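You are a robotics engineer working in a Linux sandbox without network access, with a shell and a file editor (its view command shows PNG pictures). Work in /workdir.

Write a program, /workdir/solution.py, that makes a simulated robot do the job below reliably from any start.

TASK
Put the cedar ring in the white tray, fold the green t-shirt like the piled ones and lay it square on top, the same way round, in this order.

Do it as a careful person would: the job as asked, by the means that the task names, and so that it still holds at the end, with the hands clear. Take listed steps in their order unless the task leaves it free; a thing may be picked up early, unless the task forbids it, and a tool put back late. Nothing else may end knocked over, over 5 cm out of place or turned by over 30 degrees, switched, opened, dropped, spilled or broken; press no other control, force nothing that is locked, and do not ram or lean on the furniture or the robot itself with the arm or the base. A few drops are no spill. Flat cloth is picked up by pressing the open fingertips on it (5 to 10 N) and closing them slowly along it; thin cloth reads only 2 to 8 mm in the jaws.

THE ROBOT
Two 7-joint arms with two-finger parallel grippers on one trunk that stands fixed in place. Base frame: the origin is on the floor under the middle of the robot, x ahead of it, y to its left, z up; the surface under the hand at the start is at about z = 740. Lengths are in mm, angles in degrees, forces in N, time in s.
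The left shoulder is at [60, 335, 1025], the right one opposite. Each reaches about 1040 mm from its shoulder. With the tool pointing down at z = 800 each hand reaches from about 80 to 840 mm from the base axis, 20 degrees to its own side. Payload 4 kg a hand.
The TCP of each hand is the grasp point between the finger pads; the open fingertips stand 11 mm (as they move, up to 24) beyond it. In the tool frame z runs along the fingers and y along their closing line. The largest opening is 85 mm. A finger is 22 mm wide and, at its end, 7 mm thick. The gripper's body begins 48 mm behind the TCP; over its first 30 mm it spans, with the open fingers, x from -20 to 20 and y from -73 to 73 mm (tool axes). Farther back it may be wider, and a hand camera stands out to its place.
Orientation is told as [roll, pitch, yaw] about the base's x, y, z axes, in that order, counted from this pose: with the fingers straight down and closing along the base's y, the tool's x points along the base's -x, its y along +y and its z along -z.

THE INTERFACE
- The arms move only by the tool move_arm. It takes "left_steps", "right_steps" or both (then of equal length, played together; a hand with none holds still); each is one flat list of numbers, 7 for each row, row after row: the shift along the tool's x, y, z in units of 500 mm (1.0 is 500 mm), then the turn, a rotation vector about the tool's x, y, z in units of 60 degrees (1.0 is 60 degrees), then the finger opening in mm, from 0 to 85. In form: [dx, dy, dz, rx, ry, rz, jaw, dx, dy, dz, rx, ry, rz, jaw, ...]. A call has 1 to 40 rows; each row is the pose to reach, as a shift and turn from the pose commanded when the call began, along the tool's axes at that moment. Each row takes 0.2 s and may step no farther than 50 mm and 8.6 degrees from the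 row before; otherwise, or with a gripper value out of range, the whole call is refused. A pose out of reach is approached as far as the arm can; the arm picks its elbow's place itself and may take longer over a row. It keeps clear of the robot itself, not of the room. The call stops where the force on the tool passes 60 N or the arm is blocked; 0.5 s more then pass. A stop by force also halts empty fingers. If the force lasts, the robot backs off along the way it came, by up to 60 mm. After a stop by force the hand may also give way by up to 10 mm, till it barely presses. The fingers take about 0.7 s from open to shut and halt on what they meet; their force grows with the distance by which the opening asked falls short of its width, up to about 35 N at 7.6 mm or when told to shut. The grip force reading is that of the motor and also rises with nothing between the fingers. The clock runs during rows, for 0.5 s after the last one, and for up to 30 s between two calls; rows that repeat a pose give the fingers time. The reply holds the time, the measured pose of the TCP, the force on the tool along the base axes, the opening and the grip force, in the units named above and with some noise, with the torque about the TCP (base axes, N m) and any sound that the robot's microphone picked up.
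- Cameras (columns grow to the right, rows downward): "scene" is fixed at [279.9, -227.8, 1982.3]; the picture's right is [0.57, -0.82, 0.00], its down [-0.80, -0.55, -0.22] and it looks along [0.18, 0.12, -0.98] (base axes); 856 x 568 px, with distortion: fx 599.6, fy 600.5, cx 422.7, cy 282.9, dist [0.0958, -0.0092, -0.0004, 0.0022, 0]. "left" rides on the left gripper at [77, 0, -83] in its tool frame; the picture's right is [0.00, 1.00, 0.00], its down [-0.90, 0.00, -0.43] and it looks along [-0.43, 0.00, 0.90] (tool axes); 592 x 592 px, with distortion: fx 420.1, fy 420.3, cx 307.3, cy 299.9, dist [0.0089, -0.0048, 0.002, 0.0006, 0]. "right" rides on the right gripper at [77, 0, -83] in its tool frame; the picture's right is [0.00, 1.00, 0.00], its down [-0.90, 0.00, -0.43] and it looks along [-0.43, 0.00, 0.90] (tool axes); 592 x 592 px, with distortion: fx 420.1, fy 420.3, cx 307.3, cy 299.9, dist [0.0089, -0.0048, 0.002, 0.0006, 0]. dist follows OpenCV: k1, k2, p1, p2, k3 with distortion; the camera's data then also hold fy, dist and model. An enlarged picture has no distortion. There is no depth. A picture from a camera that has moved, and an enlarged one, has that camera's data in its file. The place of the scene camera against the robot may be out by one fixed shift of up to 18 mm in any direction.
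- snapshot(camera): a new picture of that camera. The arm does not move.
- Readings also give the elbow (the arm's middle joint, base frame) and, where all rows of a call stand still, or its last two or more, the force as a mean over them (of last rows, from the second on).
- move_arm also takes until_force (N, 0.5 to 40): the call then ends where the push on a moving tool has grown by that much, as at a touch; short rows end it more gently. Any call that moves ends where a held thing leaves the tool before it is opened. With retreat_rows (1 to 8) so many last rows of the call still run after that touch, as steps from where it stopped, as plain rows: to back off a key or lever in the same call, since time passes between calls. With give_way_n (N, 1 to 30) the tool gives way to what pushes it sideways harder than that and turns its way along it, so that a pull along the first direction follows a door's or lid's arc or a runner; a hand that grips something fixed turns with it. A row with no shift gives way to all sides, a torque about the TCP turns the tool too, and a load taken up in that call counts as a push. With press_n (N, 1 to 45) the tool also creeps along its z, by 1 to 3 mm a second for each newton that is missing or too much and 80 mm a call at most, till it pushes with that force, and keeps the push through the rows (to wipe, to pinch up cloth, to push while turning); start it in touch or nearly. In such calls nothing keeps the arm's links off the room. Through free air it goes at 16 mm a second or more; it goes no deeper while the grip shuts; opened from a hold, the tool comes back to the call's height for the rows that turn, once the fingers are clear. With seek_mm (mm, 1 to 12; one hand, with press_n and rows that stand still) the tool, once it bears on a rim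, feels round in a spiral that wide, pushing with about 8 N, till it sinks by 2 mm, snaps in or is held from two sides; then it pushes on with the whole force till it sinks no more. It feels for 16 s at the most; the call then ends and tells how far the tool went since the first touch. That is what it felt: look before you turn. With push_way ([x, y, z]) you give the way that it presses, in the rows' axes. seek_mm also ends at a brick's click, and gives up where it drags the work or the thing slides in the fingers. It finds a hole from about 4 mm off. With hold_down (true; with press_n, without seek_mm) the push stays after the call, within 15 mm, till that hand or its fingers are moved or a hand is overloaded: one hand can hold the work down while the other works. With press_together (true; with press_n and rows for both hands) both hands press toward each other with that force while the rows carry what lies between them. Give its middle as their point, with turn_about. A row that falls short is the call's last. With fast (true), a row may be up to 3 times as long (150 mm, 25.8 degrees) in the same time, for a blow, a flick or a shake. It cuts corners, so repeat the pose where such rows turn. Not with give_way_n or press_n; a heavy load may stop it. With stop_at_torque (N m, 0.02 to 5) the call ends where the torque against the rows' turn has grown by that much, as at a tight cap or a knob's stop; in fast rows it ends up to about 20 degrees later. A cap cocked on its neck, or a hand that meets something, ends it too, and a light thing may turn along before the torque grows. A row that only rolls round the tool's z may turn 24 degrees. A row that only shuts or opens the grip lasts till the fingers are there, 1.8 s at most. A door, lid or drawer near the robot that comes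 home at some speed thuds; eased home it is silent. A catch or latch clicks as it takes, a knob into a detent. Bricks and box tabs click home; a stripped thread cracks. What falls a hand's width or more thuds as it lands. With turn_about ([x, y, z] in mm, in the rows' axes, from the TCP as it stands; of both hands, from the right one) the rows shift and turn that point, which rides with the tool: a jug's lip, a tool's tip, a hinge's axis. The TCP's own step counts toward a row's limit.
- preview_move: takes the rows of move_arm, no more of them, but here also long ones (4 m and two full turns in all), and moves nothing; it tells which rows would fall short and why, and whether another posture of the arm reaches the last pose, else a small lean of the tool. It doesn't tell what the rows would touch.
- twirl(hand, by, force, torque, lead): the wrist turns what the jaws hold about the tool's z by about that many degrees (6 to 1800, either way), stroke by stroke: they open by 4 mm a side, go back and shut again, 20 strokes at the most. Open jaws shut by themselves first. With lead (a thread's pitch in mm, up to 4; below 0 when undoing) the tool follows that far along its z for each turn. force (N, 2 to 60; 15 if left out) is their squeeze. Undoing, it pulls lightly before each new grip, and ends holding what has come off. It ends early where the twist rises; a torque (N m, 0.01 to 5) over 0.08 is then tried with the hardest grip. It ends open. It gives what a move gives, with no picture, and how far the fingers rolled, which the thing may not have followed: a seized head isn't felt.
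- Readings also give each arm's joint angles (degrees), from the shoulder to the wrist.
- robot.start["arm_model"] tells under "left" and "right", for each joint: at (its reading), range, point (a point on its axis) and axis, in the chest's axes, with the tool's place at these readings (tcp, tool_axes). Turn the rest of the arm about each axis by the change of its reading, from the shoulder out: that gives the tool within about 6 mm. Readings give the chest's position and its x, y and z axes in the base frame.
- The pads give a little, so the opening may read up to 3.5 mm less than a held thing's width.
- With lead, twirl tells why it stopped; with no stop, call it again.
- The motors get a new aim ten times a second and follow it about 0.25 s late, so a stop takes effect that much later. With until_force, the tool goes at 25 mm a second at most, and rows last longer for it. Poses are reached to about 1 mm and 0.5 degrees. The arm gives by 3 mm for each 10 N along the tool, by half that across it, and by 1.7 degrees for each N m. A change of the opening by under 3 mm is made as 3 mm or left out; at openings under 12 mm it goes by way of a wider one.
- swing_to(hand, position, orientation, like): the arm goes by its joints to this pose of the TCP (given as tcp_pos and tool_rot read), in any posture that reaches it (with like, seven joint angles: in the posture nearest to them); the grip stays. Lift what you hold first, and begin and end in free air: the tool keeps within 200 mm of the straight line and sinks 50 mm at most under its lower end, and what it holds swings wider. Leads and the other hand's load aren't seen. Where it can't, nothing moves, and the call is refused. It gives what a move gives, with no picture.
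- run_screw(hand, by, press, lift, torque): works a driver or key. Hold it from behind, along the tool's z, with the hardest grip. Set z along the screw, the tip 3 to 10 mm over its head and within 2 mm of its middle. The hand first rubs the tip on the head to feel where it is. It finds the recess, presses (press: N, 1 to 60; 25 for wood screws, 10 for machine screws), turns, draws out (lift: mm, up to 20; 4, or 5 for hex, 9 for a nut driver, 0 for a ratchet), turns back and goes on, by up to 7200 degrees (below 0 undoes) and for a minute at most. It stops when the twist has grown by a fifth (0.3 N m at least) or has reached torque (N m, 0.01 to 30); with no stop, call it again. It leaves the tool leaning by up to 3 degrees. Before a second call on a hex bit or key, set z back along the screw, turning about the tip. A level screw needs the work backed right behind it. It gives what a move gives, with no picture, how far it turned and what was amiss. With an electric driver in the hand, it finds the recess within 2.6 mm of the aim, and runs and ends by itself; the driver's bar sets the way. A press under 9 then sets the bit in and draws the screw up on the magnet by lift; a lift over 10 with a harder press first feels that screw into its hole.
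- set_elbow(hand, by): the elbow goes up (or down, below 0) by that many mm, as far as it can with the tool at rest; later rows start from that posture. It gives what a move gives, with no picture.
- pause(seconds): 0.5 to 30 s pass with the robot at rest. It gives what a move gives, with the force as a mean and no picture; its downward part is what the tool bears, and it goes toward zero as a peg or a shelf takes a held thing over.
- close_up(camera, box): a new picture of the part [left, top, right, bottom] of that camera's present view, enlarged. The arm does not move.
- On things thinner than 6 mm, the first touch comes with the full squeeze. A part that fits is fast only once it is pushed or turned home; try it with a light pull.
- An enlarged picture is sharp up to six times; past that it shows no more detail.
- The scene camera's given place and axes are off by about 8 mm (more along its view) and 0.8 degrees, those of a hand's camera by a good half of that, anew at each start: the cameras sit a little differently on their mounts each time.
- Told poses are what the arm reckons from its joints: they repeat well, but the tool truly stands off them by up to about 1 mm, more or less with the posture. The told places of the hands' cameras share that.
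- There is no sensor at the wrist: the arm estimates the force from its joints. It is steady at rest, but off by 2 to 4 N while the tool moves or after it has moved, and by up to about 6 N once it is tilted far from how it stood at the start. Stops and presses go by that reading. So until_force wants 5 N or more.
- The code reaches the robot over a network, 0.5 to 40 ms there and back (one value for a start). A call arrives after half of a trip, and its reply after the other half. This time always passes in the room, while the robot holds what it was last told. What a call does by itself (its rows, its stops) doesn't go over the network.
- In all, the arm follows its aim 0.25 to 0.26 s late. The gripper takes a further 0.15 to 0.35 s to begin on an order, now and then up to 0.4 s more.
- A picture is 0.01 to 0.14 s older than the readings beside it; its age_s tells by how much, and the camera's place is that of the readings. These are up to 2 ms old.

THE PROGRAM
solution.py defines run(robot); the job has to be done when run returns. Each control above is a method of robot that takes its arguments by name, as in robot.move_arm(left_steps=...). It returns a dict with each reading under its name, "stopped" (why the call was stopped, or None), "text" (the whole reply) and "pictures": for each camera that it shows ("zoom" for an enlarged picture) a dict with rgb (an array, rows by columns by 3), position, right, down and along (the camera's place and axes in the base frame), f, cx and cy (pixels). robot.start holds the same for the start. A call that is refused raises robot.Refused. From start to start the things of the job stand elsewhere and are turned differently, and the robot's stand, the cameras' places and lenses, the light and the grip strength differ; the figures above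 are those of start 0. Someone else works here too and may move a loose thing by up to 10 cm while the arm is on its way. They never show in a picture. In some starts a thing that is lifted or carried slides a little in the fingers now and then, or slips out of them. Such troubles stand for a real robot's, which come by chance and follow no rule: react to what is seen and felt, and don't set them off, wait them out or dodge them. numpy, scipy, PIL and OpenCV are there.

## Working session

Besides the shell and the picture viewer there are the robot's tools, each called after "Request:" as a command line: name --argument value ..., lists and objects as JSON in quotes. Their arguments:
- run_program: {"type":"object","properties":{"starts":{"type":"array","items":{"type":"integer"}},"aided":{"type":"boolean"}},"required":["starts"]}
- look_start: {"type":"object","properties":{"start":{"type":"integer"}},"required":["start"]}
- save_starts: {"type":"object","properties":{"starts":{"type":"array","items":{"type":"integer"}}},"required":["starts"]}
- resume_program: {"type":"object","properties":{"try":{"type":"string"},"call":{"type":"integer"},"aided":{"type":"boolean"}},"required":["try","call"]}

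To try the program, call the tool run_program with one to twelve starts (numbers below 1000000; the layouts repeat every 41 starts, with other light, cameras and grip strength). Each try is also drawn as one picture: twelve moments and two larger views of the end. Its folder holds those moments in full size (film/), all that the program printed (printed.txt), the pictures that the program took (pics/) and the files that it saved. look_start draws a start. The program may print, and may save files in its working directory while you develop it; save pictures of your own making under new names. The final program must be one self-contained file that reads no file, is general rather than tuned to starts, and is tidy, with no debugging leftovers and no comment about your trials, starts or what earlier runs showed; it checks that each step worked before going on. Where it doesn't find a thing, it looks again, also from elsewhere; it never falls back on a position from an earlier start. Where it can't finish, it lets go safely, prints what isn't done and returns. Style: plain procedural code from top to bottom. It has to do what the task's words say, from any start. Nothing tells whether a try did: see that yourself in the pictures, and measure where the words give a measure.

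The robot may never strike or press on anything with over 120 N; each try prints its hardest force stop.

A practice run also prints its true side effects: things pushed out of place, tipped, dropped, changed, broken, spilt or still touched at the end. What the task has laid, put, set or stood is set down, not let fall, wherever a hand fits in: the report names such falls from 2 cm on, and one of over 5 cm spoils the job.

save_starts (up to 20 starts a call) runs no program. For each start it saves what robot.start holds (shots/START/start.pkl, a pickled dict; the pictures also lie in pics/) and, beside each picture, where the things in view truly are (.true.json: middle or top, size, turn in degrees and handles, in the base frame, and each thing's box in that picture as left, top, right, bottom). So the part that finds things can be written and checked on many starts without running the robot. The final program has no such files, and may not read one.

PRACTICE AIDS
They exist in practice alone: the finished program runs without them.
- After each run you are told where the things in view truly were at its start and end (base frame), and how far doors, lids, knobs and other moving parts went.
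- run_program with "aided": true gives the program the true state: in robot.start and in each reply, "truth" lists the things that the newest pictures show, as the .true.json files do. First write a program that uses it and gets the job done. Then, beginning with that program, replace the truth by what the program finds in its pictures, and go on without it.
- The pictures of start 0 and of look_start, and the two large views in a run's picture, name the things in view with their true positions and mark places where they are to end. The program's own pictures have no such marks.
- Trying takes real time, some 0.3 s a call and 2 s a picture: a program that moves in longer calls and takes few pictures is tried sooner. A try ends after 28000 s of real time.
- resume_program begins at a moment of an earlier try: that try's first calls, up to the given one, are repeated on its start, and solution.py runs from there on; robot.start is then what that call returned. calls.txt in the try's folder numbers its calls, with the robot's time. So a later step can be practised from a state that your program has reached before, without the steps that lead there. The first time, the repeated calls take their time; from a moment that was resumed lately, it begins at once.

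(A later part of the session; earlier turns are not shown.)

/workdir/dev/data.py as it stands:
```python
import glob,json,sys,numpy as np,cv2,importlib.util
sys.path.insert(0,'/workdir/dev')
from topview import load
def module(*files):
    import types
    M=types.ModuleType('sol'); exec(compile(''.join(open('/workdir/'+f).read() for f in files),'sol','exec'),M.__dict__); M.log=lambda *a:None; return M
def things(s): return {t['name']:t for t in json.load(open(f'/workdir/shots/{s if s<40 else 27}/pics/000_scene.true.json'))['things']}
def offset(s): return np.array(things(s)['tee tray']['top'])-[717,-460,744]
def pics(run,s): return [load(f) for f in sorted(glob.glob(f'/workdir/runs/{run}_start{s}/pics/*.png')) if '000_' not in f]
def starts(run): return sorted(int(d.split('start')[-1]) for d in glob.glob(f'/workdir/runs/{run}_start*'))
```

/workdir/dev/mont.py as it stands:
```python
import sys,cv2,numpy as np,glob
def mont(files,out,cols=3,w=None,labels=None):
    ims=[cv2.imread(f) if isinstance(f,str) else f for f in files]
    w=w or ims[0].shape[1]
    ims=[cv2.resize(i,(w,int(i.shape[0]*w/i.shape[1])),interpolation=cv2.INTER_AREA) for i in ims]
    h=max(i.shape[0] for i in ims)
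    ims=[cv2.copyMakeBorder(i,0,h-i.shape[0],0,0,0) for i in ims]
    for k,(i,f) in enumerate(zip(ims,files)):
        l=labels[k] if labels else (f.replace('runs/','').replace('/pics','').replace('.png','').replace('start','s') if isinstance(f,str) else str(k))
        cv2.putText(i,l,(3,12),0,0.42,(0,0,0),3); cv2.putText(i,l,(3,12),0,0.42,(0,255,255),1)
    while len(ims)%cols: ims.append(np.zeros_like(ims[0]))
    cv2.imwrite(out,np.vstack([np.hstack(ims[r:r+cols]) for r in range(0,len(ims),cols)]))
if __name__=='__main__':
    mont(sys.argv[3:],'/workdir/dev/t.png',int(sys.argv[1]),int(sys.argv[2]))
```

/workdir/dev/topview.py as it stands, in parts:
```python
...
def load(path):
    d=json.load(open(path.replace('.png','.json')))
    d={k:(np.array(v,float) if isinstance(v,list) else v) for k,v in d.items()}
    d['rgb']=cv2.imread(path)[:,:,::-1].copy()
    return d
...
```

Request:
run_program --starts '[13,14,23,11,9,2,3,4,6,7,8,0]' --aided true

```text
start 13: the program ran to its end; ended at 265 s after 111 calls; force stops 0; side effects: none; picture: runs/021_start13/film.png
truly, at the start (base frame, mm): cedar ring middle [485.0, 455.0, 790.0], turned -81.0 degrees; tee tray top [717.0, -460.0, 744.0], turned -90.0 degrees; green t-shirt middle [568.0, 4.0, 772.0], its own corners (two of the hem, then the upper outer ends) [[489.0, 0.0, 741.0], [561.0, 9.0, 741.0], [617.0, -94.0, 741.0], [513.0, 81.0, 741.0]], the middle of its top edge [652.0, -18.0, 745.0], 20% lying open; folded orange t-shirt middle [486.0, 460.0, 771.0], turned -89.0 degrees; folded red t-shirt middle [485.0, 452.0, 750.0], turned -91.0 degrees; blue shorts middle [721.0, 430.0, 775.0], its own corners (two of the hem, then the upper outer ends) [[672.0, 446.0, 745.0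], [714.0, 330.0, 745.0], [755.0, 379.0, 745.0], [752.0, 423.0, 745.0]], the middle of its top edge [815.0, 459.0, 749.0], 26% lying open; tub middle [717.0, 430.0, 777.0], turned -90.0 degrees
truly, at the end (base frame, mm): cedar ring middle [699.0, -470.0, 752.0], turned -77.0 degrees; tee tray top [717.0, -460.0, 744.0], turned -90.0 degrees; green t-shirt middle [466.0, 466.0, 798.0], its own corners (two of the hem, then the upper outer ends) [[578.0, 533.0, 789.0], [565.0, 432.0, 785.0], [445.0, 488.0, 800.0], [431.0, 457.0, 786.0]], the middle of its top edge [577.0, 455.0, 791.0], 25% lying open; folded orange t-shirt middle [486.0, 460.0, 771.0], turned -89.0 degrees; folded red t-shirt middle [485.0, 452.0, 750.0], turned -91.0 degrees; cedar block middle [445.0, -485.0, 779.0], turned -73.0 degrees; brush middle [520.0, -485.0, 784.0], turned -88.0 degrees; folded grey shorts middle [486.0, -482.0, 763.0], turned -89.0 degrees; folded black shorts middle [473.0, -492.0, 747.0], turned -91.0 degrees; blue shorts middle [721.0, 430.0, 775.0], its own corners (two of the hem, then the upper outer ends) [[672.0, 446.0, 745.0], [714.0, 330.0, 745.0], [755.0, 379.0, 745.0], [752.0, 423.0, 745.0]], the middle of its top edge [815.0, 459.0, 749.0], 26% lying open; tub middle [717.0, 430.0, 777.0], turned -90.0 degrees

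start 14: the program ran to its end; ended at 305 s after 123 calls; force stops 0; side effects: none; picture: runs/021_start14/film.png
truly, at the start (base frame, mm): cedar ring middle [535.0, 455.0, 790.0], turned -81.0 degrees; tee tray top [767.0, -460.0, 744.0], turned -90.0 degrees; green t-shirt middle [612.0, -14.0, 772.0], its own corners (two of the hem, then the upper outer ends) [[691.0, -10.0, 741.0], [619.0, -19.0, 741.0], [563.0, 84.0, 741.0], [667.0, -91.0, 741.0]], the middle of its top edge [528.0, 8.0, 745.0], 20% lying open; folded orange t-shirt middle [536.0, 460.0, 771.0], turned -89.0 degrees; cedar block middle [495.0, -485.0, 779.0], turned -73.0 degrees; folded red t-shirt middle [535.0, 452.0, 750.0], turned -91.0 degrees; folded grey shorts middle [536.0, -482.0, 763.0], turned -89.0 degrees
truly, at the end (base frame, mm): cedar ring middle [748.0, -449.0, 752.0], turned -107.0 degrees; tee tray top [767.0, -460.0, 744.0], turned -90.0 degrees; green t-shirt middle [525.0, 468.0, 798.0], its own corners (two of the hem, then the upper outer ends) [[630.0, 489.0, 796.0], [628.0, 444.0, 794.0], [531.0, 506.0, 805.0], [503.0, 437.0, 796.0]], the middle of its top edge [640.0, 460.0, 798.0], 24% lying open; folded orange t-shirt middle [536.0, 460.0, 771.0], turned -89.0 degrees; folded red t-shirt middle [535.0, 452.0, 750.0], turned -91.0 degrees; cedar block middle [495.0, -485.0, 779.0], turned -73.0 degrees; folded grey shorts middle [536.0, -482.0, 763.0], turned -89.0 degrees; brush middle [570.0, -485.0, 784.0], turned -88.0 degrees; folded black shorts middle [523.0, -492.0, 747.0], turned -91.0 degrees; blue shorts middle [771.0, 429.0, 775.0], its own corners (two of the hem, then the upper outer ends) [[722.0, 446.0, 745.0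], [764.0, 330.0, 745.0], [805.0, 378.0, 745.0], [802.0, 423.0, 745.0]], the middle of its top edge [865.0, 459.0, 749.0], 26% lying open; tub middle [767.0, 430.0, 777.0], turned -90.0 degrees

start 23: the program ran to its end; ended at 223 s after 92 calls; force stops 0; side effects: kid tee is still touched; picture: runs/021_start23/film.png
truly, at the start (base frame, mm): cedar ring middle [535.0, 555.0, 790.0], turned -81.0 degrees; tee tray top [767.0, -360.0, 744.0], turned -90.0 degrees; green t-shirt middle [618.0, 104.0, 772.0], its own corners (two of the hem, then the upper outer ends) [[539.0, 99.0, 741.0], [611.0, 108.0, 741.0], [667.0, 6.0, 741.0], [563.0, 181.0, 741.0]], the middle of its top edge [702.0, 82.0, 745.0], 20% lying open; folded orange t-shirt middle [536.0, 560.0, 771.0], turned -89.0 degrees; cedar block middle [495.0, -385.0, 779.0], turned -73.0 degrees; folded red t-shirt middle [535.0, 552.0, 750.0], turned -91.0 degrees; folded grey shorts middle [536.0, -382.0, 763.0], turned -89.0 degrees; brush middle [570.0, -385.0, 784.0], turned -88.0 degrees; folded black shorts middle [523.0, -392.0, 747.0], turned -91.0 degrees
truly, at the end (base frame, mm): cedar ring middle [742.0, -362.0, 752.0], turned -78.0 degrees; tee tray top [767.0, -360.0, 744.0], turned -90.0 degrees; green t-shirt middle [617.0, 34.0, 751.0], its own corners (two of the hem, then the upper outer ends) [[835.0, 81.0, 753.0], [834.0, -4.0, 753.0], [537.0, 49.0, 748.0], [513.0, 20.0, 760.0]], the middle of its top edge [437.0, 23.0, 771.0], 52% lying open; folded grey shorts middle [536.0, -382.0, 763.0], turned -89.0 degrees; cedar block middle [495.0, -385.0, 779.0], turned -73.0 degrees; folded black shorts middle [523.0, -392.0, 747.0], turned -91.0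 degrees; brush middle [570.0, -385.0, 784.0], turned -88.0 degrees; white tray middle [767.0, -360.0, 765.0], turned -90.0 degrees

start 11: the program ran to its end; ended at 289 s after 117 calls; force stops 0; side effects: none; picture: runs/021_start11/film.png
truly, at the start (base frame, mm): cedar ring middle [435.0, 505.0, 790.0], turned -81.0 degrees; tee tray top [667.0, -410.0, 744.0], turned -90.0 degrees; green t-shirt middle [518.0, 54.0, 772.0], its own corners (two of the hem, then the upper outer ends) [[439.0, 49.0, 741.0], [511.0, 58.0, 741.0], [567.0, -44.0, 741.0], [463.0, 131.0, 741.0]], the middle of its top edge [602.0, 32.0, 745.0], 20% lying open; brush middle [470.0, -435.0, 784.0], turned -88.0 degrees; cedar block middle [395.0, -435.0, 779.0], turned -73.0 degrees; folded grey shorts middle [436.0, -432.0, 763.0], turned -89.0 degrees; folded black shorts middle [423.0, -442.0, 747.0], turned -91.0 degrees
truly, at the end (base frame, mm): cedar ring middle [645.0, -411.0, 752.0], turned -74.0 degrees; tee tray top [667.0, -410.0, 744.0], turned -90.0 degrees; green t-shirt middle [421.0, 513.0, 795.0], its own corners (two of the hem, then the upper outer ends) [[529.0, 548.0, 788.0], [529.0, 488.0, 795.0], [407.0, 540.0, 805.0], [440.0, 515.0, 793.0]], the middle of its top edge [534.0, 505.0, 791.0], 26% lying open; folded orange t-shirt middle [436.0, 510.0, 771.0], turned -89.0 degrees; cedar block middle [395.0, -435.0, 779.0], turned -73.0 degrees; brush middle [470.0, -435.0, 784.0], turned -88.0 degrees; folded red t-shirt middle [435.0, 502.0, 750.0], turned -91.0 degrees; folded grey shorts middle [436.0, -432.0, 763.0], turned -89.0 degrees; folded black shorts middle [423.0, -442.0, 747.0], turned -91.0 degrees; blue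 shorts middle [671.0, 479.0, 775.0], its own corners (two of the hem, then the upper outer ends) [[622.0, 496.0, 745.0], [664.0, 380.0, 745.0], [705.0, 428.0, 745.0], [702.0, 473.0, 745.0]], the middle of its top edge [765.0, 509.0, 749.0], 26% lying open; tub middle [667.0, 480.0, 777.0], turned -90.0 degrees; white tray middle [667.0, -410.0, 765.0], turned -90.0 degrees

start 9: the program ran to its end; ended at 266 s after 110 calls; force stops 0; side effects: none; picture: runs/021_start9/film.png
truly, at the start (base frame, mm): cedar ring middle [535.0, 505.0, 790.0], turned -81.0 degrees; tee tray top [767.0, -410.0, 744.0], turned -90.0 degrees; green t-shirt middle [612.0, 36.0, 772.0], its own corners (two of the hem, then the upper outer ends) [[691.0, 40.0, 741.0], [619.0, 31.0, 741.0], [563.0, 134.0, 741.0], [667.0, -41.0, 741.0]], the middle of its top edge [528.0, 58.0, 745.0], 20% lying open; brush middle [570.0, -435.0, 784.0], turned -88.0 degrees; cedar block middle [495.0, -435.0, 779.0], turned -73.0 degrees; folded grey shorts middle [536.0, -432.0, 763.0], turned -89.0 degrees; folded black shorts middle [523.0, -442.0, 747.0], turned -91.0 degrees
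truly, at the end (base frame, mm): cedar ring middle [749.0, -411.0, 752.0], turned -75.0 degrees; tee tray top [767.0, -410.0, 744.0], turned -90.0 degrees; green t-shirt middle [518.0, 521.0, 796.0], its own corners (two of the hem, then the upper outer ends) [[615.0, 552.0, 787.0], [610.0, 490.0, 790.0], [497.0, 552.0, 804.0], [506.0, 490.0, 787.0]], the middle of its top edge [628.0, 508.0, 799.0], 24% lying open; folded orange t-shirt middle [536.0, 510.0, 771.0], turned -89.0 degrees; folded red t-shirt middle [535.0, 502.0, 750.0], turned -91.0 degrees; cedar block middle [495.0, -435.0, 779.0], turned -73.0 degrees; brush middle [570.0, -435.0, 784.0], turned -88.0 degrees; folded grey shorts middle [536.0, -432.0, 763.0], turned -89.0 degrees; folded black shorts middle [523.0, -442.0, 747.0], turned -91.0 degrees; blue shorts middle [771.0, 479.0, 775.0], its own corners (two of the hem, then the upper outer ends) [[722.0, 496.0, 745.0], [764.0, 380.0, 745.0], [805.0, 428.0, 745.0], [802.0, 473.0, 745.0]], the middle of its top edge [865.0, 509.0, 749.0], 26% lying open; tub middle [767.0, 480.0, 777.0], turned -90.0 degrees

start 2: the program ran to its end; ended at 323 s after 130 calls; force stops 0; side effects: none; picture: runs/021_start2/film.png
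truly, at the start (base frame, mm): cedar ring middle [435.0, 455.0, 790.0], turned -81.0 degrees; tee tray top [667.0, -460.0, 744.0], turned -90.0 degrees; green t-shirt middle [518.0, 4.0, 772.0], its own corners (two of the hem, then the upper outer ends) [[439.0, -1.0, 741.0], [511.0, 8.0, 741.0], [567.0, -94.0, 741.0], [463.0, 81.0, 741.0]], the middle of its top edge [602.0, -18.0, 745.0], 20% lying open; folded orange t-shirt middle [436.0, 460.0, 771.0], turned -89.0 degrees; folded red t-shirt middle [435.0, 452.0, 750.0], turned -91.0 degrees
truly, at the end (base frame, mm): cedar ring middle [650.0, -458.0, 752.0], turned -75.0 degrees; tee tray top [667.0, -460.0, 744.0], turned -90.0 degrees; green t-shirt middle [418.0, 466.0, 796.0], its own corners (two of the hem, then the upper outer ends) [[519.0, 511.0, 791.0], [516.0, 434.0, 787.0], [412.0, 511.0, 801.0], [397.0, 431.0, 798.0]], the middle of its top edge [541.0, 460.0, 789.0], 26% lying open; folded orange t-shirt middle [436.0, 460.0, 771.0], turned -89.0 degrees; folded red t-shirt middle [435.0, 452.0, 750.0], turned -91.0 degrees; cedar block middle [395.0, -485.0, 779.0], turned -73.0 degrees; brush middle [470.0, -485.0, 784.0], turned -88.0 degrees; folded grey shorts middle [436.0, -482.0, 763.0], turned -89.0 degrees; folded black shorts middle [423.0, -492.0, 747.0], turned -91.0 degrees; blue shorts middle [671.0, 429.0, 775.0], its own corners (two of the hem, then the upper outer ends) [[622.0, 446.0, 745.0], [664.0, 330.0, 745.0], [705.0, 378.0, 745.0], [702.0, 423.0, 745.0]], the middle of its top edge [765.0, 459.0, 749.0], 26% lying open; tub middle [667.0, 430.0, 777.0], turned -90.0 degrees; white tray middle [667.0, -460.0, 765.0], turned -90.0 degrees

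start 3: the program ran to its end; ended at 287 s after 114 calls; force stops 0; side effects: none; picture: runs/021_start3/film.png
truly, at the start (base frame, mm): cedar ring middle [385.0, 555.0, 790.0], turned -81.0 degrees; tee tray top [617.0, -360.0, 744.0], turned -90.0 degrees; green t-shirt middle [468.0, 104.0, 772.0], its own corners (two of the hem, then the upper outer ends) [[389.0, 100.0, 741.0], [461.0, 109.0, 741.0], [517.0, 6.0, 741.0], [413.0, 181.0, 741.0]], the middle of its top edge [552.0, 82.0, 745.0], 20% lying open; blue shorts middle [621.0, 530.0, 775.0], its own corners (two of the hem, then the upper outer ends) [[572.0, 546.0, 745.0], [614.0, 430.0, 745.0], [655.0, 478.0, 745.0], [652.0, 523.0, 745.0]], the middle of its top edge [715.0, 559.0, 749.0], 26% lying open; folded orange t-shirt middle [386.0, 560.0, 771.0], turned -89.0 degrees; tub middle [617.0, 530.0, 777.0], turned -90.0 degrees; folded red t-shirt middle [385.0, 552.0, 750.0], turned -91.0 degrees; box leaflet middle [829.0, 345.0, 873.0], turned -90.0 degrees
truly, at the end (base frame, mm): cedar ring middle [596.0, -355.0, 752.0], turned -74.0 degrees; tee tray top [617.0, -360.0, 744.0], turned -90.0 degrees; green t-shirt middle [373.0, 561.0, 796.0], its own corners (two of the hem, then the upper outer ends) [[478.0, 595.0, 785.0], [484.0, 514.0, 789.0], [330.0, 575.0, 787.0], [366.0, 569.0, 787.0]], the middle of its top edge [490.0, 543.0, 792.0], 28% lying open; folded orange t-shirt middle [386.0, 560.0, 771.0], turned -89.0 degrees; brush middle [420.0, -385.0, 784.0], turned -88.0 degrees; cedar block middle [345.0, -385.0, 779.0], turned -73.0 degrees; folded red t-shirt middle [385.0, 552.0, 750.0], turned -91.0 degrees; folded grey shorts middle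 [386.0, -382.0, 763.0], turned -89.0 degrees; folded black shorts middle [373.0, -392.0, 747.0], turned -91.0 degrees; white tray middle [617.0, -360.0, 765.0], turned -90.0 degrees; blue shorts middle [621.0, 530.0, 775.0], its own corners (two of the hem, then the upper outer ends) [[572.0, 546.0, 745.0], [614.0, 430.0, 745.0], [655.0, 478.0, 745.0], [652.0, 523.0, 745.0]], the middle of its top edge [715.0, 559.0, 749.0], 26% lying open; tub middle [617.0, 530.0, 777.0], turned -90.0 degrees

start 4: the program ran to its end; ended at 299 s after 111 calls; force stops 0; side effects: none; picture: runs/021_start4/film.png
truly, at the start (base frame, mm): cedar ring middle [385.0, 605.0, 790.0], turned -81.0 degrees; tee tray top [617.0, -310.0, 744.0], turned -90.0 degrees; green t-shirt middle [468.0, 154.0, 772.0], its own corners (two of the hem, then the upper outer ends) [[389.0, 150.0, 741.0], [461.0, 159.0, 741.0], [517.0, 56.0, 741.0], [413.0, 231.0, 741.0]], the middle of its top edge [552.0, 132.0, 745.0], 20% lying open; folded orange t-shirt middle [386.0, 610.0, 771.0], turned -89.0 degrees; blue shorts middle [621.0, 580.0, 775.0], its own corners (two of the hem, then the upper outer ends) [[572.0, 596.0, 745.0], [614.0, 480.0, 745.0], [655.0, 528.0, 745.0], [652.0, 573.0, 745.0]], the middle of its top edge [715.0, 609.0, 749.0], 26% lying open; folded red t-shirt middle [385.0, 602.0, 750.0], turned -91.0 degrees; tub middle [617.0, 580.0, 777.0], turned -90.0 degrees; box leaflet middle [829.0, 395.0, 873.0], turned -90.0 degrees; brush middle [420.0, -335.0, 784.0], turned -88.0 degrees; cedar block middle [345.0, -335.0, 779.0], turned -73.0 degrees
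truly, at the end (base frame, mm): cedar ring middle [600.0, -303.0, 752.0], turned -76.0 degrees; tee tray top [617.0, -310.0, 744.0], turned -90.0 degrees; green t-shirt middle [593.0, 114.0, 751.0], its own corners (two of the hem, then the upper outer ends) [[537.0, 316.0, 744.0], [600.0, 215.0, 759.0], [451.0, 71.0, 743.0], [475.0, 5.0, 745.0]], the middle of its top edge [650.0, -80.0, 743.0], 43% lying open; candelabra leaflet middle [829.0, -125.0, 873.0], turned -90.0 degrees; box leaflet middle [829.0, 395.0, 873.0], turned -90.0 degrees; white tray middle [617.0, -310.0, 765.0], turned -90.0 degrees; blue shorts middle [621.0, 580.0, 775.0], its own corners (two of the hem, then the upper outer ends) [[572.0, 596.0, 745.0], [614.0, 480.0, 745.0], [655.0, 528.0, 745.0], [652.0, 573.0, 745.0]], the middle of its top edge [715.0, 609.0, 749.0], 26% lying open; tub middle [617.0, 580.0, 777.0], turned -90.0 degrees; brush middle [420.0, -335.0, 784.0], turned -88.0 degrees; folded grey shorts middle [386.0, -332.0, 763.0], turned -89.0 degrees; folded orange t-shirt middle [386.0, 610.0, 771.0], turned -89.0 degrees; folded black shorts middle [373.0, -342.0, 747.0], turned -91.0 degrees; folded red t-shirt middle [385.0, 602.0, 750.0], turned -91.0 degrees; cedar block middle [345.0, -335.0, 779.0], turned -73.0 degrees

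start 6: the program ran to its end; ended at 263 s after 111 calls; force stops 0; side effects: none; picture: runs/021_start6/film.png
truly, at the start (base frame, mm): cedar ring middle [435.0, 405.0, 790.0], turned -81.0 degrees; tee tray top [667.0, -510.0, 744.0], turned -90.0 degrees; green t-shirt middle [518.0, -46.0, 772.0], its own corners (two of the hem, then the upper outer ends) [[439.0, -51.0, 741.0], [511.0, -42.0, 741.0], [567.0, -144.0, 741.0], [463.0, 31.0, 741.0]], the middle of its top edge [602.0, -68.0, 745.0], 20% lying open; folded orange t-shirt middle [436.0, 410.0, 771.0], turned -89.0 degrees; folded red t-shirt middle [435.0, 402.0, 750.0], turned -91.0 degrees; cedar block middle [395.0, -535.0, 779.0], turned -73.0 degrees; blue shorts middle [671.0, 379.0, 775.0], its own corners (two of the hem, then the upper outer ends) [[622.0, 396.0, 745.0], [664.0, 280.0, 745.0], [705.0, 328.0, 745.0], [702.0, 373.0, 745.0]], the middle of its top edge [765.0, 409.0, 749.0], 26% lying open; brush middle [470.0, -535.0, 784.0], turned -88.0 degrees
truly, at the end (base frame, mm): cedar ring middle [644.0, -517.0, 752.0], turned -76.0 degrees; tee tray top [667.0, -510.0, 744.0], turned -90.0 degrees; green t-shirt middle [426.0, 410.0, 796.0], its own corners (two of the hem, then the upper outer ends) [[521.0, 437.0, 790.0], [530.0, 380.0, 795.0], [404.0, 419.0, 797.0], [460.0, 424.0, 799.0]], the middle of its top edge [545.0, 399.0, 795.0], 26% lying open; folded orange t-shirt middle [436.0, 410.0, 771.0], turned -89.0 degrees; folded red t-shirt middle [435.0, 402.0, 750.0], turned -91.0 degrees; cedar block middle [395.0, -535.0, 779.0], turned -73.0 degrees; brush middle [470.0, -535.0, 784.0], turned -88.0 degrees; folded grey shorts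 middle [436.0, -532.0, 763.0], turned -89.0 degrees; folded black shorts middle [423.0, -542.0, 747.0], turned -91.0 degrees; blue shorts middle [671.0, 379.0, 775.0], its own corners (two of the hem, then the upper outer ends) [[622.0, 396.0, 745.0], [664.0, 280.0, 745.0], [705.0, 328.0, 745.0], [702.0, 373.0, 745.0]], the middle of its top edge [765.0, 409.0, 749.0], 26% lying open; tub middle [667.0, 380.0, 777.0], turned -90.0 degrees; white tray middle [667.0, -510.0, 765.0], turned -90.0 degrees

start 7: the program ran to its end; ended at 275 s after 112 calls; force stops 0; side effects: none; picture: runs/021_start7/film.png
truly, at the start (base frame, mm): cedar ring middle [435.0, 605.0, 790.0], turned -81.0 degrees; tee tray top [667.0, -310.0, 744.0], turned -90.0 degrees; green t-shirt middle [512.0, 136.0, 772.0], its own corners (two of the hem, then the upper outer ends) [[591.0, 140.0, 741.0], [519.0, 131.0, 741.0], [463.0, 234.0, 741.0], [567.0, 59.0, 741.0]], the middle of its top edge [428.0, 158.0, 745.0], 20% lying open
truly, at the end (base frame, mm): cedar ring middle [648.0, -311.0, 752.0], turned -80.0 degrees; tee tray top [667.0, -310.0, 744.0], turned -90.0 degrees; green t-shirt middle [428.0, 624.0, 797.0], its own corners (two of the hem, then the upper outer ends) [[517.0, 650.0, 788.0], [528.0, 600.0, 794.0], [414.0, 644.0, 803.0], [444.0, 601.0, 795.0]], the middle of its top edge [508.0, 602.0, 806.0], 25% lying open; folded orange t-shirt middle [436.0, 610.0, 771.0], turned -89.0 degrees; cedar block middle [395.0, -335.0, 779.0], turned -73.0 degrees; brush middle [470.0, -335.0, 784.0], turned -88.0 degrees; folded red t-shirt middle [435.0, 602.0, 750.0], turned -91.0 degrees; folded grey shorts middle [436.0, -332.0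, 763.0], turned -89.0 degrees; folded black shorts middle [423.0, -342.0, 747.0], turned -91.0 degrees; blue shorts middle [671.0, 579.0, 775.0], its own corners (two of the hem, then the upper outer ends) [[622.0, 596.0, 745.0], [664.0, 480.0, 745.0], [705.0, 528.0, 745.0], [702.0, 573.0, 745.0]], the middle of its top edge [765.0, 609.0, 749.0], 26% lying open; tub middle [667.0, 580.0, 777.0], turned -90.0 degrees; white tray middle [667.0, -310.0, 765.0], turned -90.0 degrees

start 8: the program ran to its end; ended at 291 s after 111 calls; force stops 0; side effects: none; picture: runs/021_start8/film.png
truly, at the start (base frame, mm): cedar ring middle [535.0, 605.0, 790.0], turned -81.0 degrees; tee tray top [767.0, -310.0, 744.0], turned -90.0 degrees; green t-shirt middle [612.0, 136.0, 772.0], its own corners (two of the hem, then the upper outer ends) [[691.0, 140.0, 741.0], [619.0, 131.0, 741.0], [563.0, 234.0, 741.0], [667.0, 59.0, 741.0]], the middle of its top edge [528.0, 158.0, 745.0], 20% lying open; folded orange t-shirt middle [536.0, 610.0, 771.0], turned -89.0 degrees; folded red t-shirt middle [535.0, 602.0, 750.0], turned -91.0 degrees; cedar block middle [495.0, -335.0, 779.0], turned -73.0 degrees; brush middle [570.0, -335.0, 784.0], turned -88.0 degrees; folded grey shorts middle [536.0, -332.0, 763.0], turned -89.0 degrees; folded black shorts middle [523.0, -342.0, 747.0], turned -91.0 degrees
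truly, at the end (base frame, mm): cedar ring middle [746.0, -325.0, 752.0], turned -77.0 degrees; tee tray top [767.0, -310.0, 744.0], turned -90.0 degrees; green t-shirt middle [530.0, 604.0, 797.0], its own corners (two of the hem, then the upper outer ends) [[639.0, 638.0, 789.0], [623.0, 568.0, 798.0], [518.0, 621.0, 790.0], [482.0, 681.0, 791.0]], the middle of its top edge [644.0, 596.0, 793.0], 25% lying open; folded orange t-shirt middle [538.0, 603.0, 771.0], turned -90.0 degrees; folded red t-shirt middle [537.0, 594.0, 750.0], turned -93.0 degrees; cedar block middle [495.0, -335.0, 779.0], turned -73.0 degrees; brush middle [570.0, -335.0, 784.0], turned -88.0 degrees; folded grey shorts middle [536.0, -332.0, 763.0], turned -89.0 degrees; folded black shorts middle [523.0, -342.0, 747.0], turned -91.0 degrees; blue shorts middle [771.0, 579.0, 775.0], its own corners (two of the hem, then the upper outer ends) [[722.0, 596.0, 745.0], [764.0, 480.0, 745.0], [805.0, 528.0, 745.0], [802.0, 573.0, 745.0]], the middle of its top edge [865.0, 609.0, 749.0], 26% lying open; tub middle [767.0, 580.0, 777.0], turned -90.0 degrees

start 0: the program ran to its end; ended at 214 s after 91 calls; force stops 0; side effects: kid tee is still touched; picture: runs/021_start0/film.png
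truly, at the start (base frame, mm): cedar ring middle [485.0, 405.0, 790.0], turned -81.0 degrees; tee tray top [717.0, -510.0, 744.0], turned -90.0 degrees; green t-shirt middle [562.0, -64.0, 772.0], its own corners (two of the hem, then the upper outer ends) [[641.0, -60.0, 741.0], [569.0, -69.0, 741.0], [513.0, 34.0, 741.0], [617.0, -141.0, 741.0]], the middle of its top edge [478.0, -42.0, 745.0], 20% lying open; folded orange t-shirt middle [486.0, 410.0, 771.0], turned -89.0 degrees; folded red t-shirt middle [485.0, 402.0, 750.0], turned -91.0 degrees; blue shorts middle [721.0, 379.0, 775.0], its own corners (two of the hem, then the upper outer ends) [[672.0, 396.0, 745.0], [714.0, 280.0, 745.0], [755.0, 328.0, 745.0], [752.0, 373.0, 745.0]], the middle of its top edge [815.0, 409.0, 749.0], 26% lying open; tub middle [717.0, 380.0, 777.0], turned -90.0 degrees; cedar block middle [445.0, -535.0, 779.0], turned -73.0 degrees
truly, at the end (base frame, mm): cedar ring middle [697.0, -507.0, 752.0], turned -75.0 degrees; tee tray top [717.0, -510.0, 744.0], turned -90.0 degrees; green t-shirt middle [561.0, -18.0, 750.0], its own corners (two of the hem, then the upper outer ends) [[775.0, -1.0, 750.0], [772.0, -38.0, 756.0], [457.0, 13.0, 756.0], [425.0, -12.0, 750.0]], the middle of its top edge [383.0, -36.0, 775.0], 50% lying open; folded red t-shirt middle [485.0, 401.0, 750.0], turned -91.0 degrees; folded orange t-shirt middle [486.0, 410.0, 771.0], turned -89.0 degrees
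```

```bash
cd /workdir/runs; for s in 23 0; do echo "== $s"; grep -v "pic \|hem?\|swing" 021_start$s/log.txt | tail -5 | cut -c1-170; done; echo == 4;  grep "shirt:\|trouble\|reach" 021_start4/log.txt | cut -c1-150; for s in 13 9 7 14 2 3 11 6 8; do echo "== $s"; awk '/\] strip/{buf=""} {buf=buf"\n"$0} END{print buf}' 021_start$s/log.txt | grep  "shut\|result\|reach\|packet\|strip" | sed 's/\[[0-9. ]*\] //; s/|l \[[^]]*\]//; s/|r \[[^]]*\]//' | cut -c1-130; done; cd ../dev; python hm.py 021 200 13,9,7,14,2,3,11,6,8 8 | cut -d' ' -f2- | paste - -
```

```text
== 23
[209.5 1300] strip [638.2, 33.6] [438.6, 200.0] 2.1
[215.3 1348] touch |l [444, 101, 738, 272, 0, 0] F [0.2, 1.0, 9.9] jaw 32.3 1.5 |r [446, -39, 738, 92, 0, 0] F [-0.7, 0.1, 7.5] jaw 31.9 0.8
[221.4 1492] shut [1.  1.7] |l [444, 101, 739, 272, 0, 0] F [0.3, -0.5, 9.6] jaw 4.2 5.2 |r [446, -39, 738, 92, 0, 0] F [0.6, 1.8, 8.5] jaw 2.7 41.6
[222.6 1516] !! stopped in row 4 (left hand): the held thing left the tool; the commanded pose is now the measured one [[34.3, 38.1, 8.0, 101.0, -7.6, 41.4, -114.5], [38.
[222.6 1516] trouble stopped in row 4 (left hand): the held thing left the tool; the commanded pose is now the measured one
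== 0
[200.9 1265] strip [580.7, -17.6] [443.4, 182.9] 0.5
[206.7 1310] touch |l [380, 49, 739, 270, 0, 0] F [-1.3, 2.3, 8.8] jaw 22.0 0.7 |r [369, -79, 739, 90, 0, 0] F [-0.3, -0.4, 5.6] jaw 22.0 0.1
[213.4 1466] shut [0.9 2.1] |l [380, 49, 739, 270, 0, 0] F [1.5, 1.1, 9.6] jaw 1.6 2.9 |r [369, -79, 738, 90, 0, 0] F [1.1, 0.5, 7.7] jaw 2.0 13.2
[214.4 1490] !! stopped in row 3 (left hand): the held thing left the tool; the commanded pose is now the measured one [[46.2, 36.3, 10.3, 106.0, -9.9, 38.9, -120.6], [37
[214.4 1490] trouble stopped in row 3 (left hand): the held thing left the tool; the commanded pose is now the measured one
== 4
[106.5  161] shirt: misfit 22.7 [579.4, 49.2] 166.8 mark None hem None tips None
[134.3  470] shirt: misfit 21.5 [637.6, 161.1] -161.1 mark [379.8, 104.8] hem None tips [[436.5, -103.7], [499.5, 282.7]]
[162.8  868] shirt: misfit 15.0 [372.4, 70.0] 12.3 mark None hem None tips [[479.1, -69.2], [640.6, 369.1]]
[191.5 1232] shirt: misfit 14.3 [506.0, 282.8] -59.6 mark None hem None tips [[467.7, -101.9], [636.3, 369.2]]
[219.2 1654] shirt: misfit 17.8 [544.3, 297.2] -58.1 mark None hem None tips [[512.5, -80.9], [641.7, 366.8]]
[247.7 2060] shirt: misfit 20.2 [764.4, 292.6] -120.2 mark None hem None tips [[649.0, -118.4], [557.6, 252.4]]
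[273.5 2386] shirt: misfit 17.6 [754.6, 307.7] -141.5 mark None hem None tips [[516.3, -46.8], [642.3, 360.7]]
[298.6 2631] trouble the shirt does not lie flat
== 13
strip [584.2, 2.8] [438.7, 177.8] 0.0
shut [0.5 0.7]  F [0.5, 2.2, 9.7] jaw 2.0 31.8  F [3.5, 0.4, 8.4] jaw 2.0 31.5
packet [709.2, 12.6] [208.6, 196.8] -14.6
shut [3.8 3.7]  F [-1.4, -5.3, 11.1] jaw 7.5 30.6  F [3.6, 9.5, 9.5] jaw 7.5 25.5
result [-1.9, 0.2] [208.7, 188.4] 0.3
== 9
strip [640.7, 8.8] [447.0, 184.3] -0.4
shut [0.9 0.6]  F [0.0, 1.8, 7.8] jaw 2.0 43.2  F [3.6, -1.2, 8.3] jaw 2.0 42.9
packet [759.8, 7.8] [217.1, 191.0] 0.0
shut [2.8 2.6]  F [0.0, -4.6, 10.3] jaw 7.9 18.4  F [3.4, 7.7, 9.1] jaw 8.2 29.4
result [-3.9, 5.1] [219.5, 188.9] -0.5
== 7
strip [541.2, 83.5] [425.8, 178.1] -7.7
shut [1.3 2. ]  F [1.1, 1.6, 14.6] jaw 3.5 41.1  F [-0.3, 0.5, 9.5] jaw 3.5 6.3
packet [655.8, 70.4] [206.2, 191.0] -8.0
shut [3.4 3.8]  F [-4.1, -10.1, 11.3] jaw 8.4 34.9  F [1.9, 9.4, 8.4] jaw 5.2 41.0
result [0.7, 10.4] [204.0, 188.4] -2.6
== 14
strip [644.4, 5.3] [432.2, 172.5] -0.8
shut [2.4 1.8]  F [3.0, 0.3, 9.2] jaw 6.6 2.8  F [0.4, -2.5, 11.5] jaw 3.1 7.1
packet [761.7, 6.1] [206.5, 179.2] -4.2
shut [2.8 3. ]  F [-1.1, -10.0, 10.7] jaw 9.4 27.8  F [-1.3, 6.8, 9.4] jaw 8.2 21.7
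result [1.9, 6.6] [212.1, 174.4] -1.6
== 2
strip [550.5, -5.4] [443.6, 177.0] 2.0
shut [0.4 1. ]  F [-0.9, -3.1, 8.3] jaw 3.6 11.0  F [0.7, 0.2, 10.7] jaw 2.5 8.1
packet [673.5, 1.3] [220.4, 187.7] 0.0
shut [3.8 3.1]  F [-3.4, -12.0, 10.7] jaw 10.8 25.6  F [-0.5, 10.4, 11.9] jaw 8.3 28.9
result [-2.8, 6.5] [217.3, 181.3] -0.9
== 3
strip [481.7, 29.5] [432.0, 195.6] 0.0
shut [2. 2.]  F [1.3, 0.8, 8.6] jaw 3.2 5.5  F [1.2, 0.1, 9.6] jaw 4.4 6.2
packet [589.8, 32.8] [219.2, 208.7] 1.1
shut [3.3 3.1]  F [3.7, -7.1, 11.9] jaw 6.8 14.9  F [-0.4, 5.8, 9.4] jaw 8.8 20.7
result [0.4, -2.5] [213.0, 208.6] -3.2
== 11
strip [534.4, 12.1] [443.2, 183.9] -0.9
shut [0.5 0.6]  F [0.6, 1.9, 9.1] jaw 2.0 21.0  F [2.3, 0.5, 7.2] jaw 5.2 3.5
packet [647.3, 15.5] [216.7, 193.9] 0.0
shut [3.3 3.5]  F [-1.4, -5.6, 9.0] jaw 7.5 20.9  F [-0.7, 4.6, 10.2] jaw 12.8 16.3
result [-2.4, -0.7] [213.9, 191.5] -1.8
== 6
strip [537.6, -19.1] [439.9, 187.4] 0.0
shut [1.  1.4]  F [1.3, -2.4, 11.3] jaw 2.0 37.1  F [2.5, 0.5, 10.5] jaw 4.1 5.1
packet [646.6, -15.2] [213.6, 197.3] 0.0
shut [3.1 3.2]  F [1.4, -8.8, 10.2] jaw 8.3 9.5  F [0.1, 7.5, 10.5] jaw 8.3 35.5
result [5.1, -0.4] [217.5, 192.5] -2.0
== 8
strip [645.6, 88.6] [439.4, 187.4] 2.5
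shut [1.7 0.9]  F [2.4, 0.1, 10.8] jaw 3.4 7.2  F [2.2, 0.1, 6.2] jaw 1.9 44.8
packet [757.3, 97.8] [201.4, 198.7] 1.8
shut [2.6 2.1]  F [-1.1, -8.2, 7.4] jaw 6.8 23.5  F [1.1, 8.9, 6.9] jaw 8.4 36.8
result [10.0, -7.6] [211.2, 192.4] -0.2
13 17/30/46/48 sd8.1	13 11/28/42/71 sd9.7
9 29/42/53/56 sd7.9	9 29/40/48/52 sd7.1
7 23/34/41/44 sd5.8	7 22/29/42/48 sd6.0
14 18/30/38/44 sd6.8	14 14/28/40/44 sd8.5
2 11/26/32/64 sd7.6	2 11/24/35/68 sd8.0
3 5/24/38/66 sd10.2	3 10/24/38/44 sd8.5
11 20/29/42/72 sd8.2	11 16/29/40/47 sd7.3
6 17/28/47/65 sd9.4	6 8/20/42/59 sd10.6
8 8/24/35/52 sd9.3	8 11/22/34/60 sd8.3
```

View /workdir/dev/t.png

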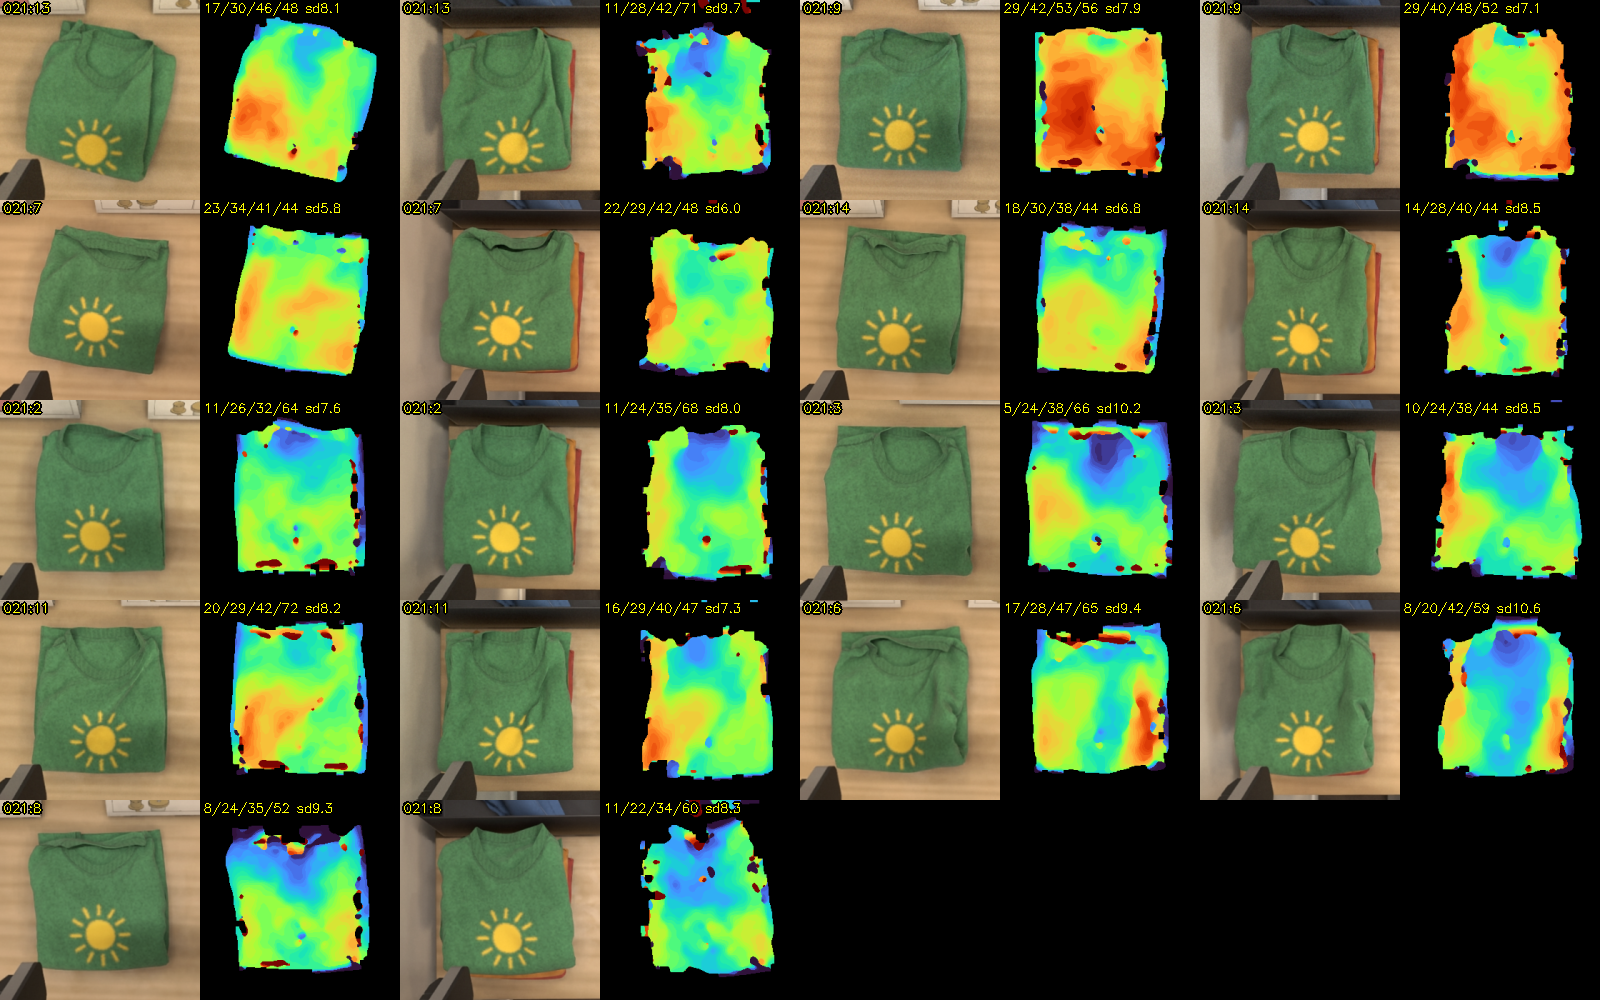

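```bash
cd /workdir/runs; for s in 7 14 2 3 11 6 8; do awk '/\] strip/{buf=""} {buf=buf"\n"$0} END{print buf}' 021_start$s/log.txt | grep  "touch\|shut\|over" | head -3 | sed 's/|l \[[^]]*\]//; s/|r \[[^]]*\]//; s/F \[[^]]*\]//g; s/ *[0-9]*\] / /' | cut -c1-70 | paste - - -; done; cd ../dev; python sheet.py 021 215 4,2,14 0 7
```

```text
[220.0 touch   jaw 30.8 1.9   jaw 30.1 0.7	[226.1 shut [1.3 2. ]   jaw 3.5 41.1   jaw 3.5 6.3	[231.5 over   jaw 3.5 40.1   jaw 3.1 5.4
[253.0 touch   jaw 21.8 0.5   jaw 22.6 0.1	[259.7 shut [2.4 1.8]   jaw 6.6 2.8   jaw 3.1 7.1	[265.3 over   jaw 2.0 24.2   jaw 2.3 5.6
[270.1 touch   jaw 22.0 0.7   jaw 22.3 0.7	[277.1 shut [0.4 1. ]   jaw 3.6 11.0   jaw 2.5 8.1	[282.5 over   jaw 3.2 9.0   jaw 2.5 8.1
[233.0 touch   jaw 21.6 0.1   jaw 22.8 0.1	[239.9 shut [2. 2.]   jaw 3.2 5.5   jaw 4.4 6.2	[245.3 over   jaw 2.8 4.4   jaw 3.2 3.3
[236.6 touch   jaw 33.1 1.5   jaw 31.9 1.7	[242.7 shut [0.5 0.6]   jaw 2.0 21.0   jaw 5.2 3.5	[248.6 over   jaw 2.0 20.7   jaw 2.0 20.6
[214.8 touch   jaw 32.8 1.6   jaw 32.0 1.0	[220.9 shut [1.  1.4]   jaw 2.0 37.1   jaw 4.1 5.1	[226.1 over   jaw 1.5 36.8   jaw 2.0 36.9
[228.2 touch   jaw 32.3 0.4   jaw 31.9 0.4	[234.4 shut [1.7 0.9]   jaw 3.4 7.2   jaw 1.9 44.8	[240.1 over   jaw 3.4 5.9   jaw 1.9 45.0
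```

View /workdir/dev/t.png

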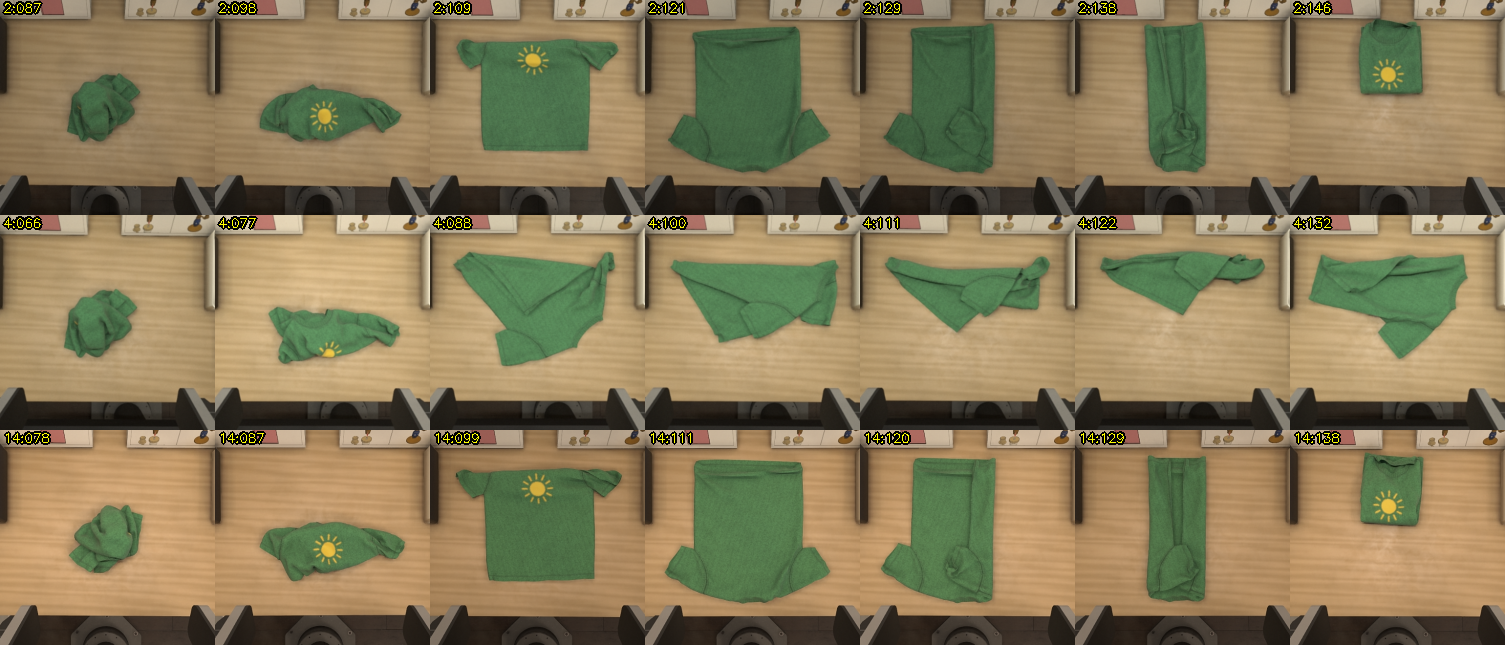

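```bash
cd /workdir/runs; ls 021_start2/pics | tail -3; ls 021_start2 021_start2/film; python - <<'EOF'
import json
for t in json.load(open('/workdir/shots/13/pics/000_scene.true.json'))['things']:
    if 'shirt' in t['name']: print(t)
EOF
cd ../dev; python - <<'EOF'
import cv2,glob
from mont import mont
fs=[sorted(glob.glob(f'/workdir/runs/021_start{s}/film/*.png'))[-k] for s in (23,0) for k in (1,2)]
print(fs); mont([cv2.imread(f) for f in fs],'t.png',2,600,['']*4)
EOF
```

```text
162_left.png
164_left.json
164_left.png
021_start2:
calls.txt
film
film.png
log.txt
pics
printed.txt
solution.py

021_start2/film:
00_0s.png
01_22s.png
02_41s.png
03_66s.png
04_87s.png
05_104s.png
06_125s.png
07_155s.png
08_184s.png
09_232s.png
10_283s.png
11_323s.png
{'name': 'green t-shirt', 'centre': [568.0, 4.0, 772.0], 'corners': [[666.0, -40.0, 742.0], [497.0, 104.0, 744.0], [467.0, 55.0, 744.0], [616.0, -113.0, 748.0]], 'top_z': 851.0, 'own_corners': [[489.0, 0.0, 741.0], [561.0, 9.0, 741.0], [617.0, -94.0, 741.0], [513.0, 81.0, 741.0]], 'lies_open': 0.2, 'neck': [652.0, -18.0, 745.0], 'box': [350, 301, 472, 384]}
{'name': 'folded orange t-shirt', 'centre': [486.0, 460.0, 771.0], 'size': [189.0, 229.0, 21.0], 'yaw': -89.0, 'tilt': 0, 'foot_top_z': [761.0, 782.0], 'box': [568, 373, 706, 519]}
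{'name': 'folded red t-shirt', 'centre': [485.0, 452.0, 750.0], 'size': [189.0, 229.0, 21.0], 'yaw': -91.0, 'tilt': 0, 'foot_top_z': [738.0, 762.0], 'box': [564, 371, 659, 511]}
['/workdir/runs/021_start23/film/11_223s.png', '/workdir/runs/021_start23/film/10_188s.png', '/workdir/runs/021_start0/film/11_214s.png', '/workdir/runs/021_start0/film/10_191s.png']
```

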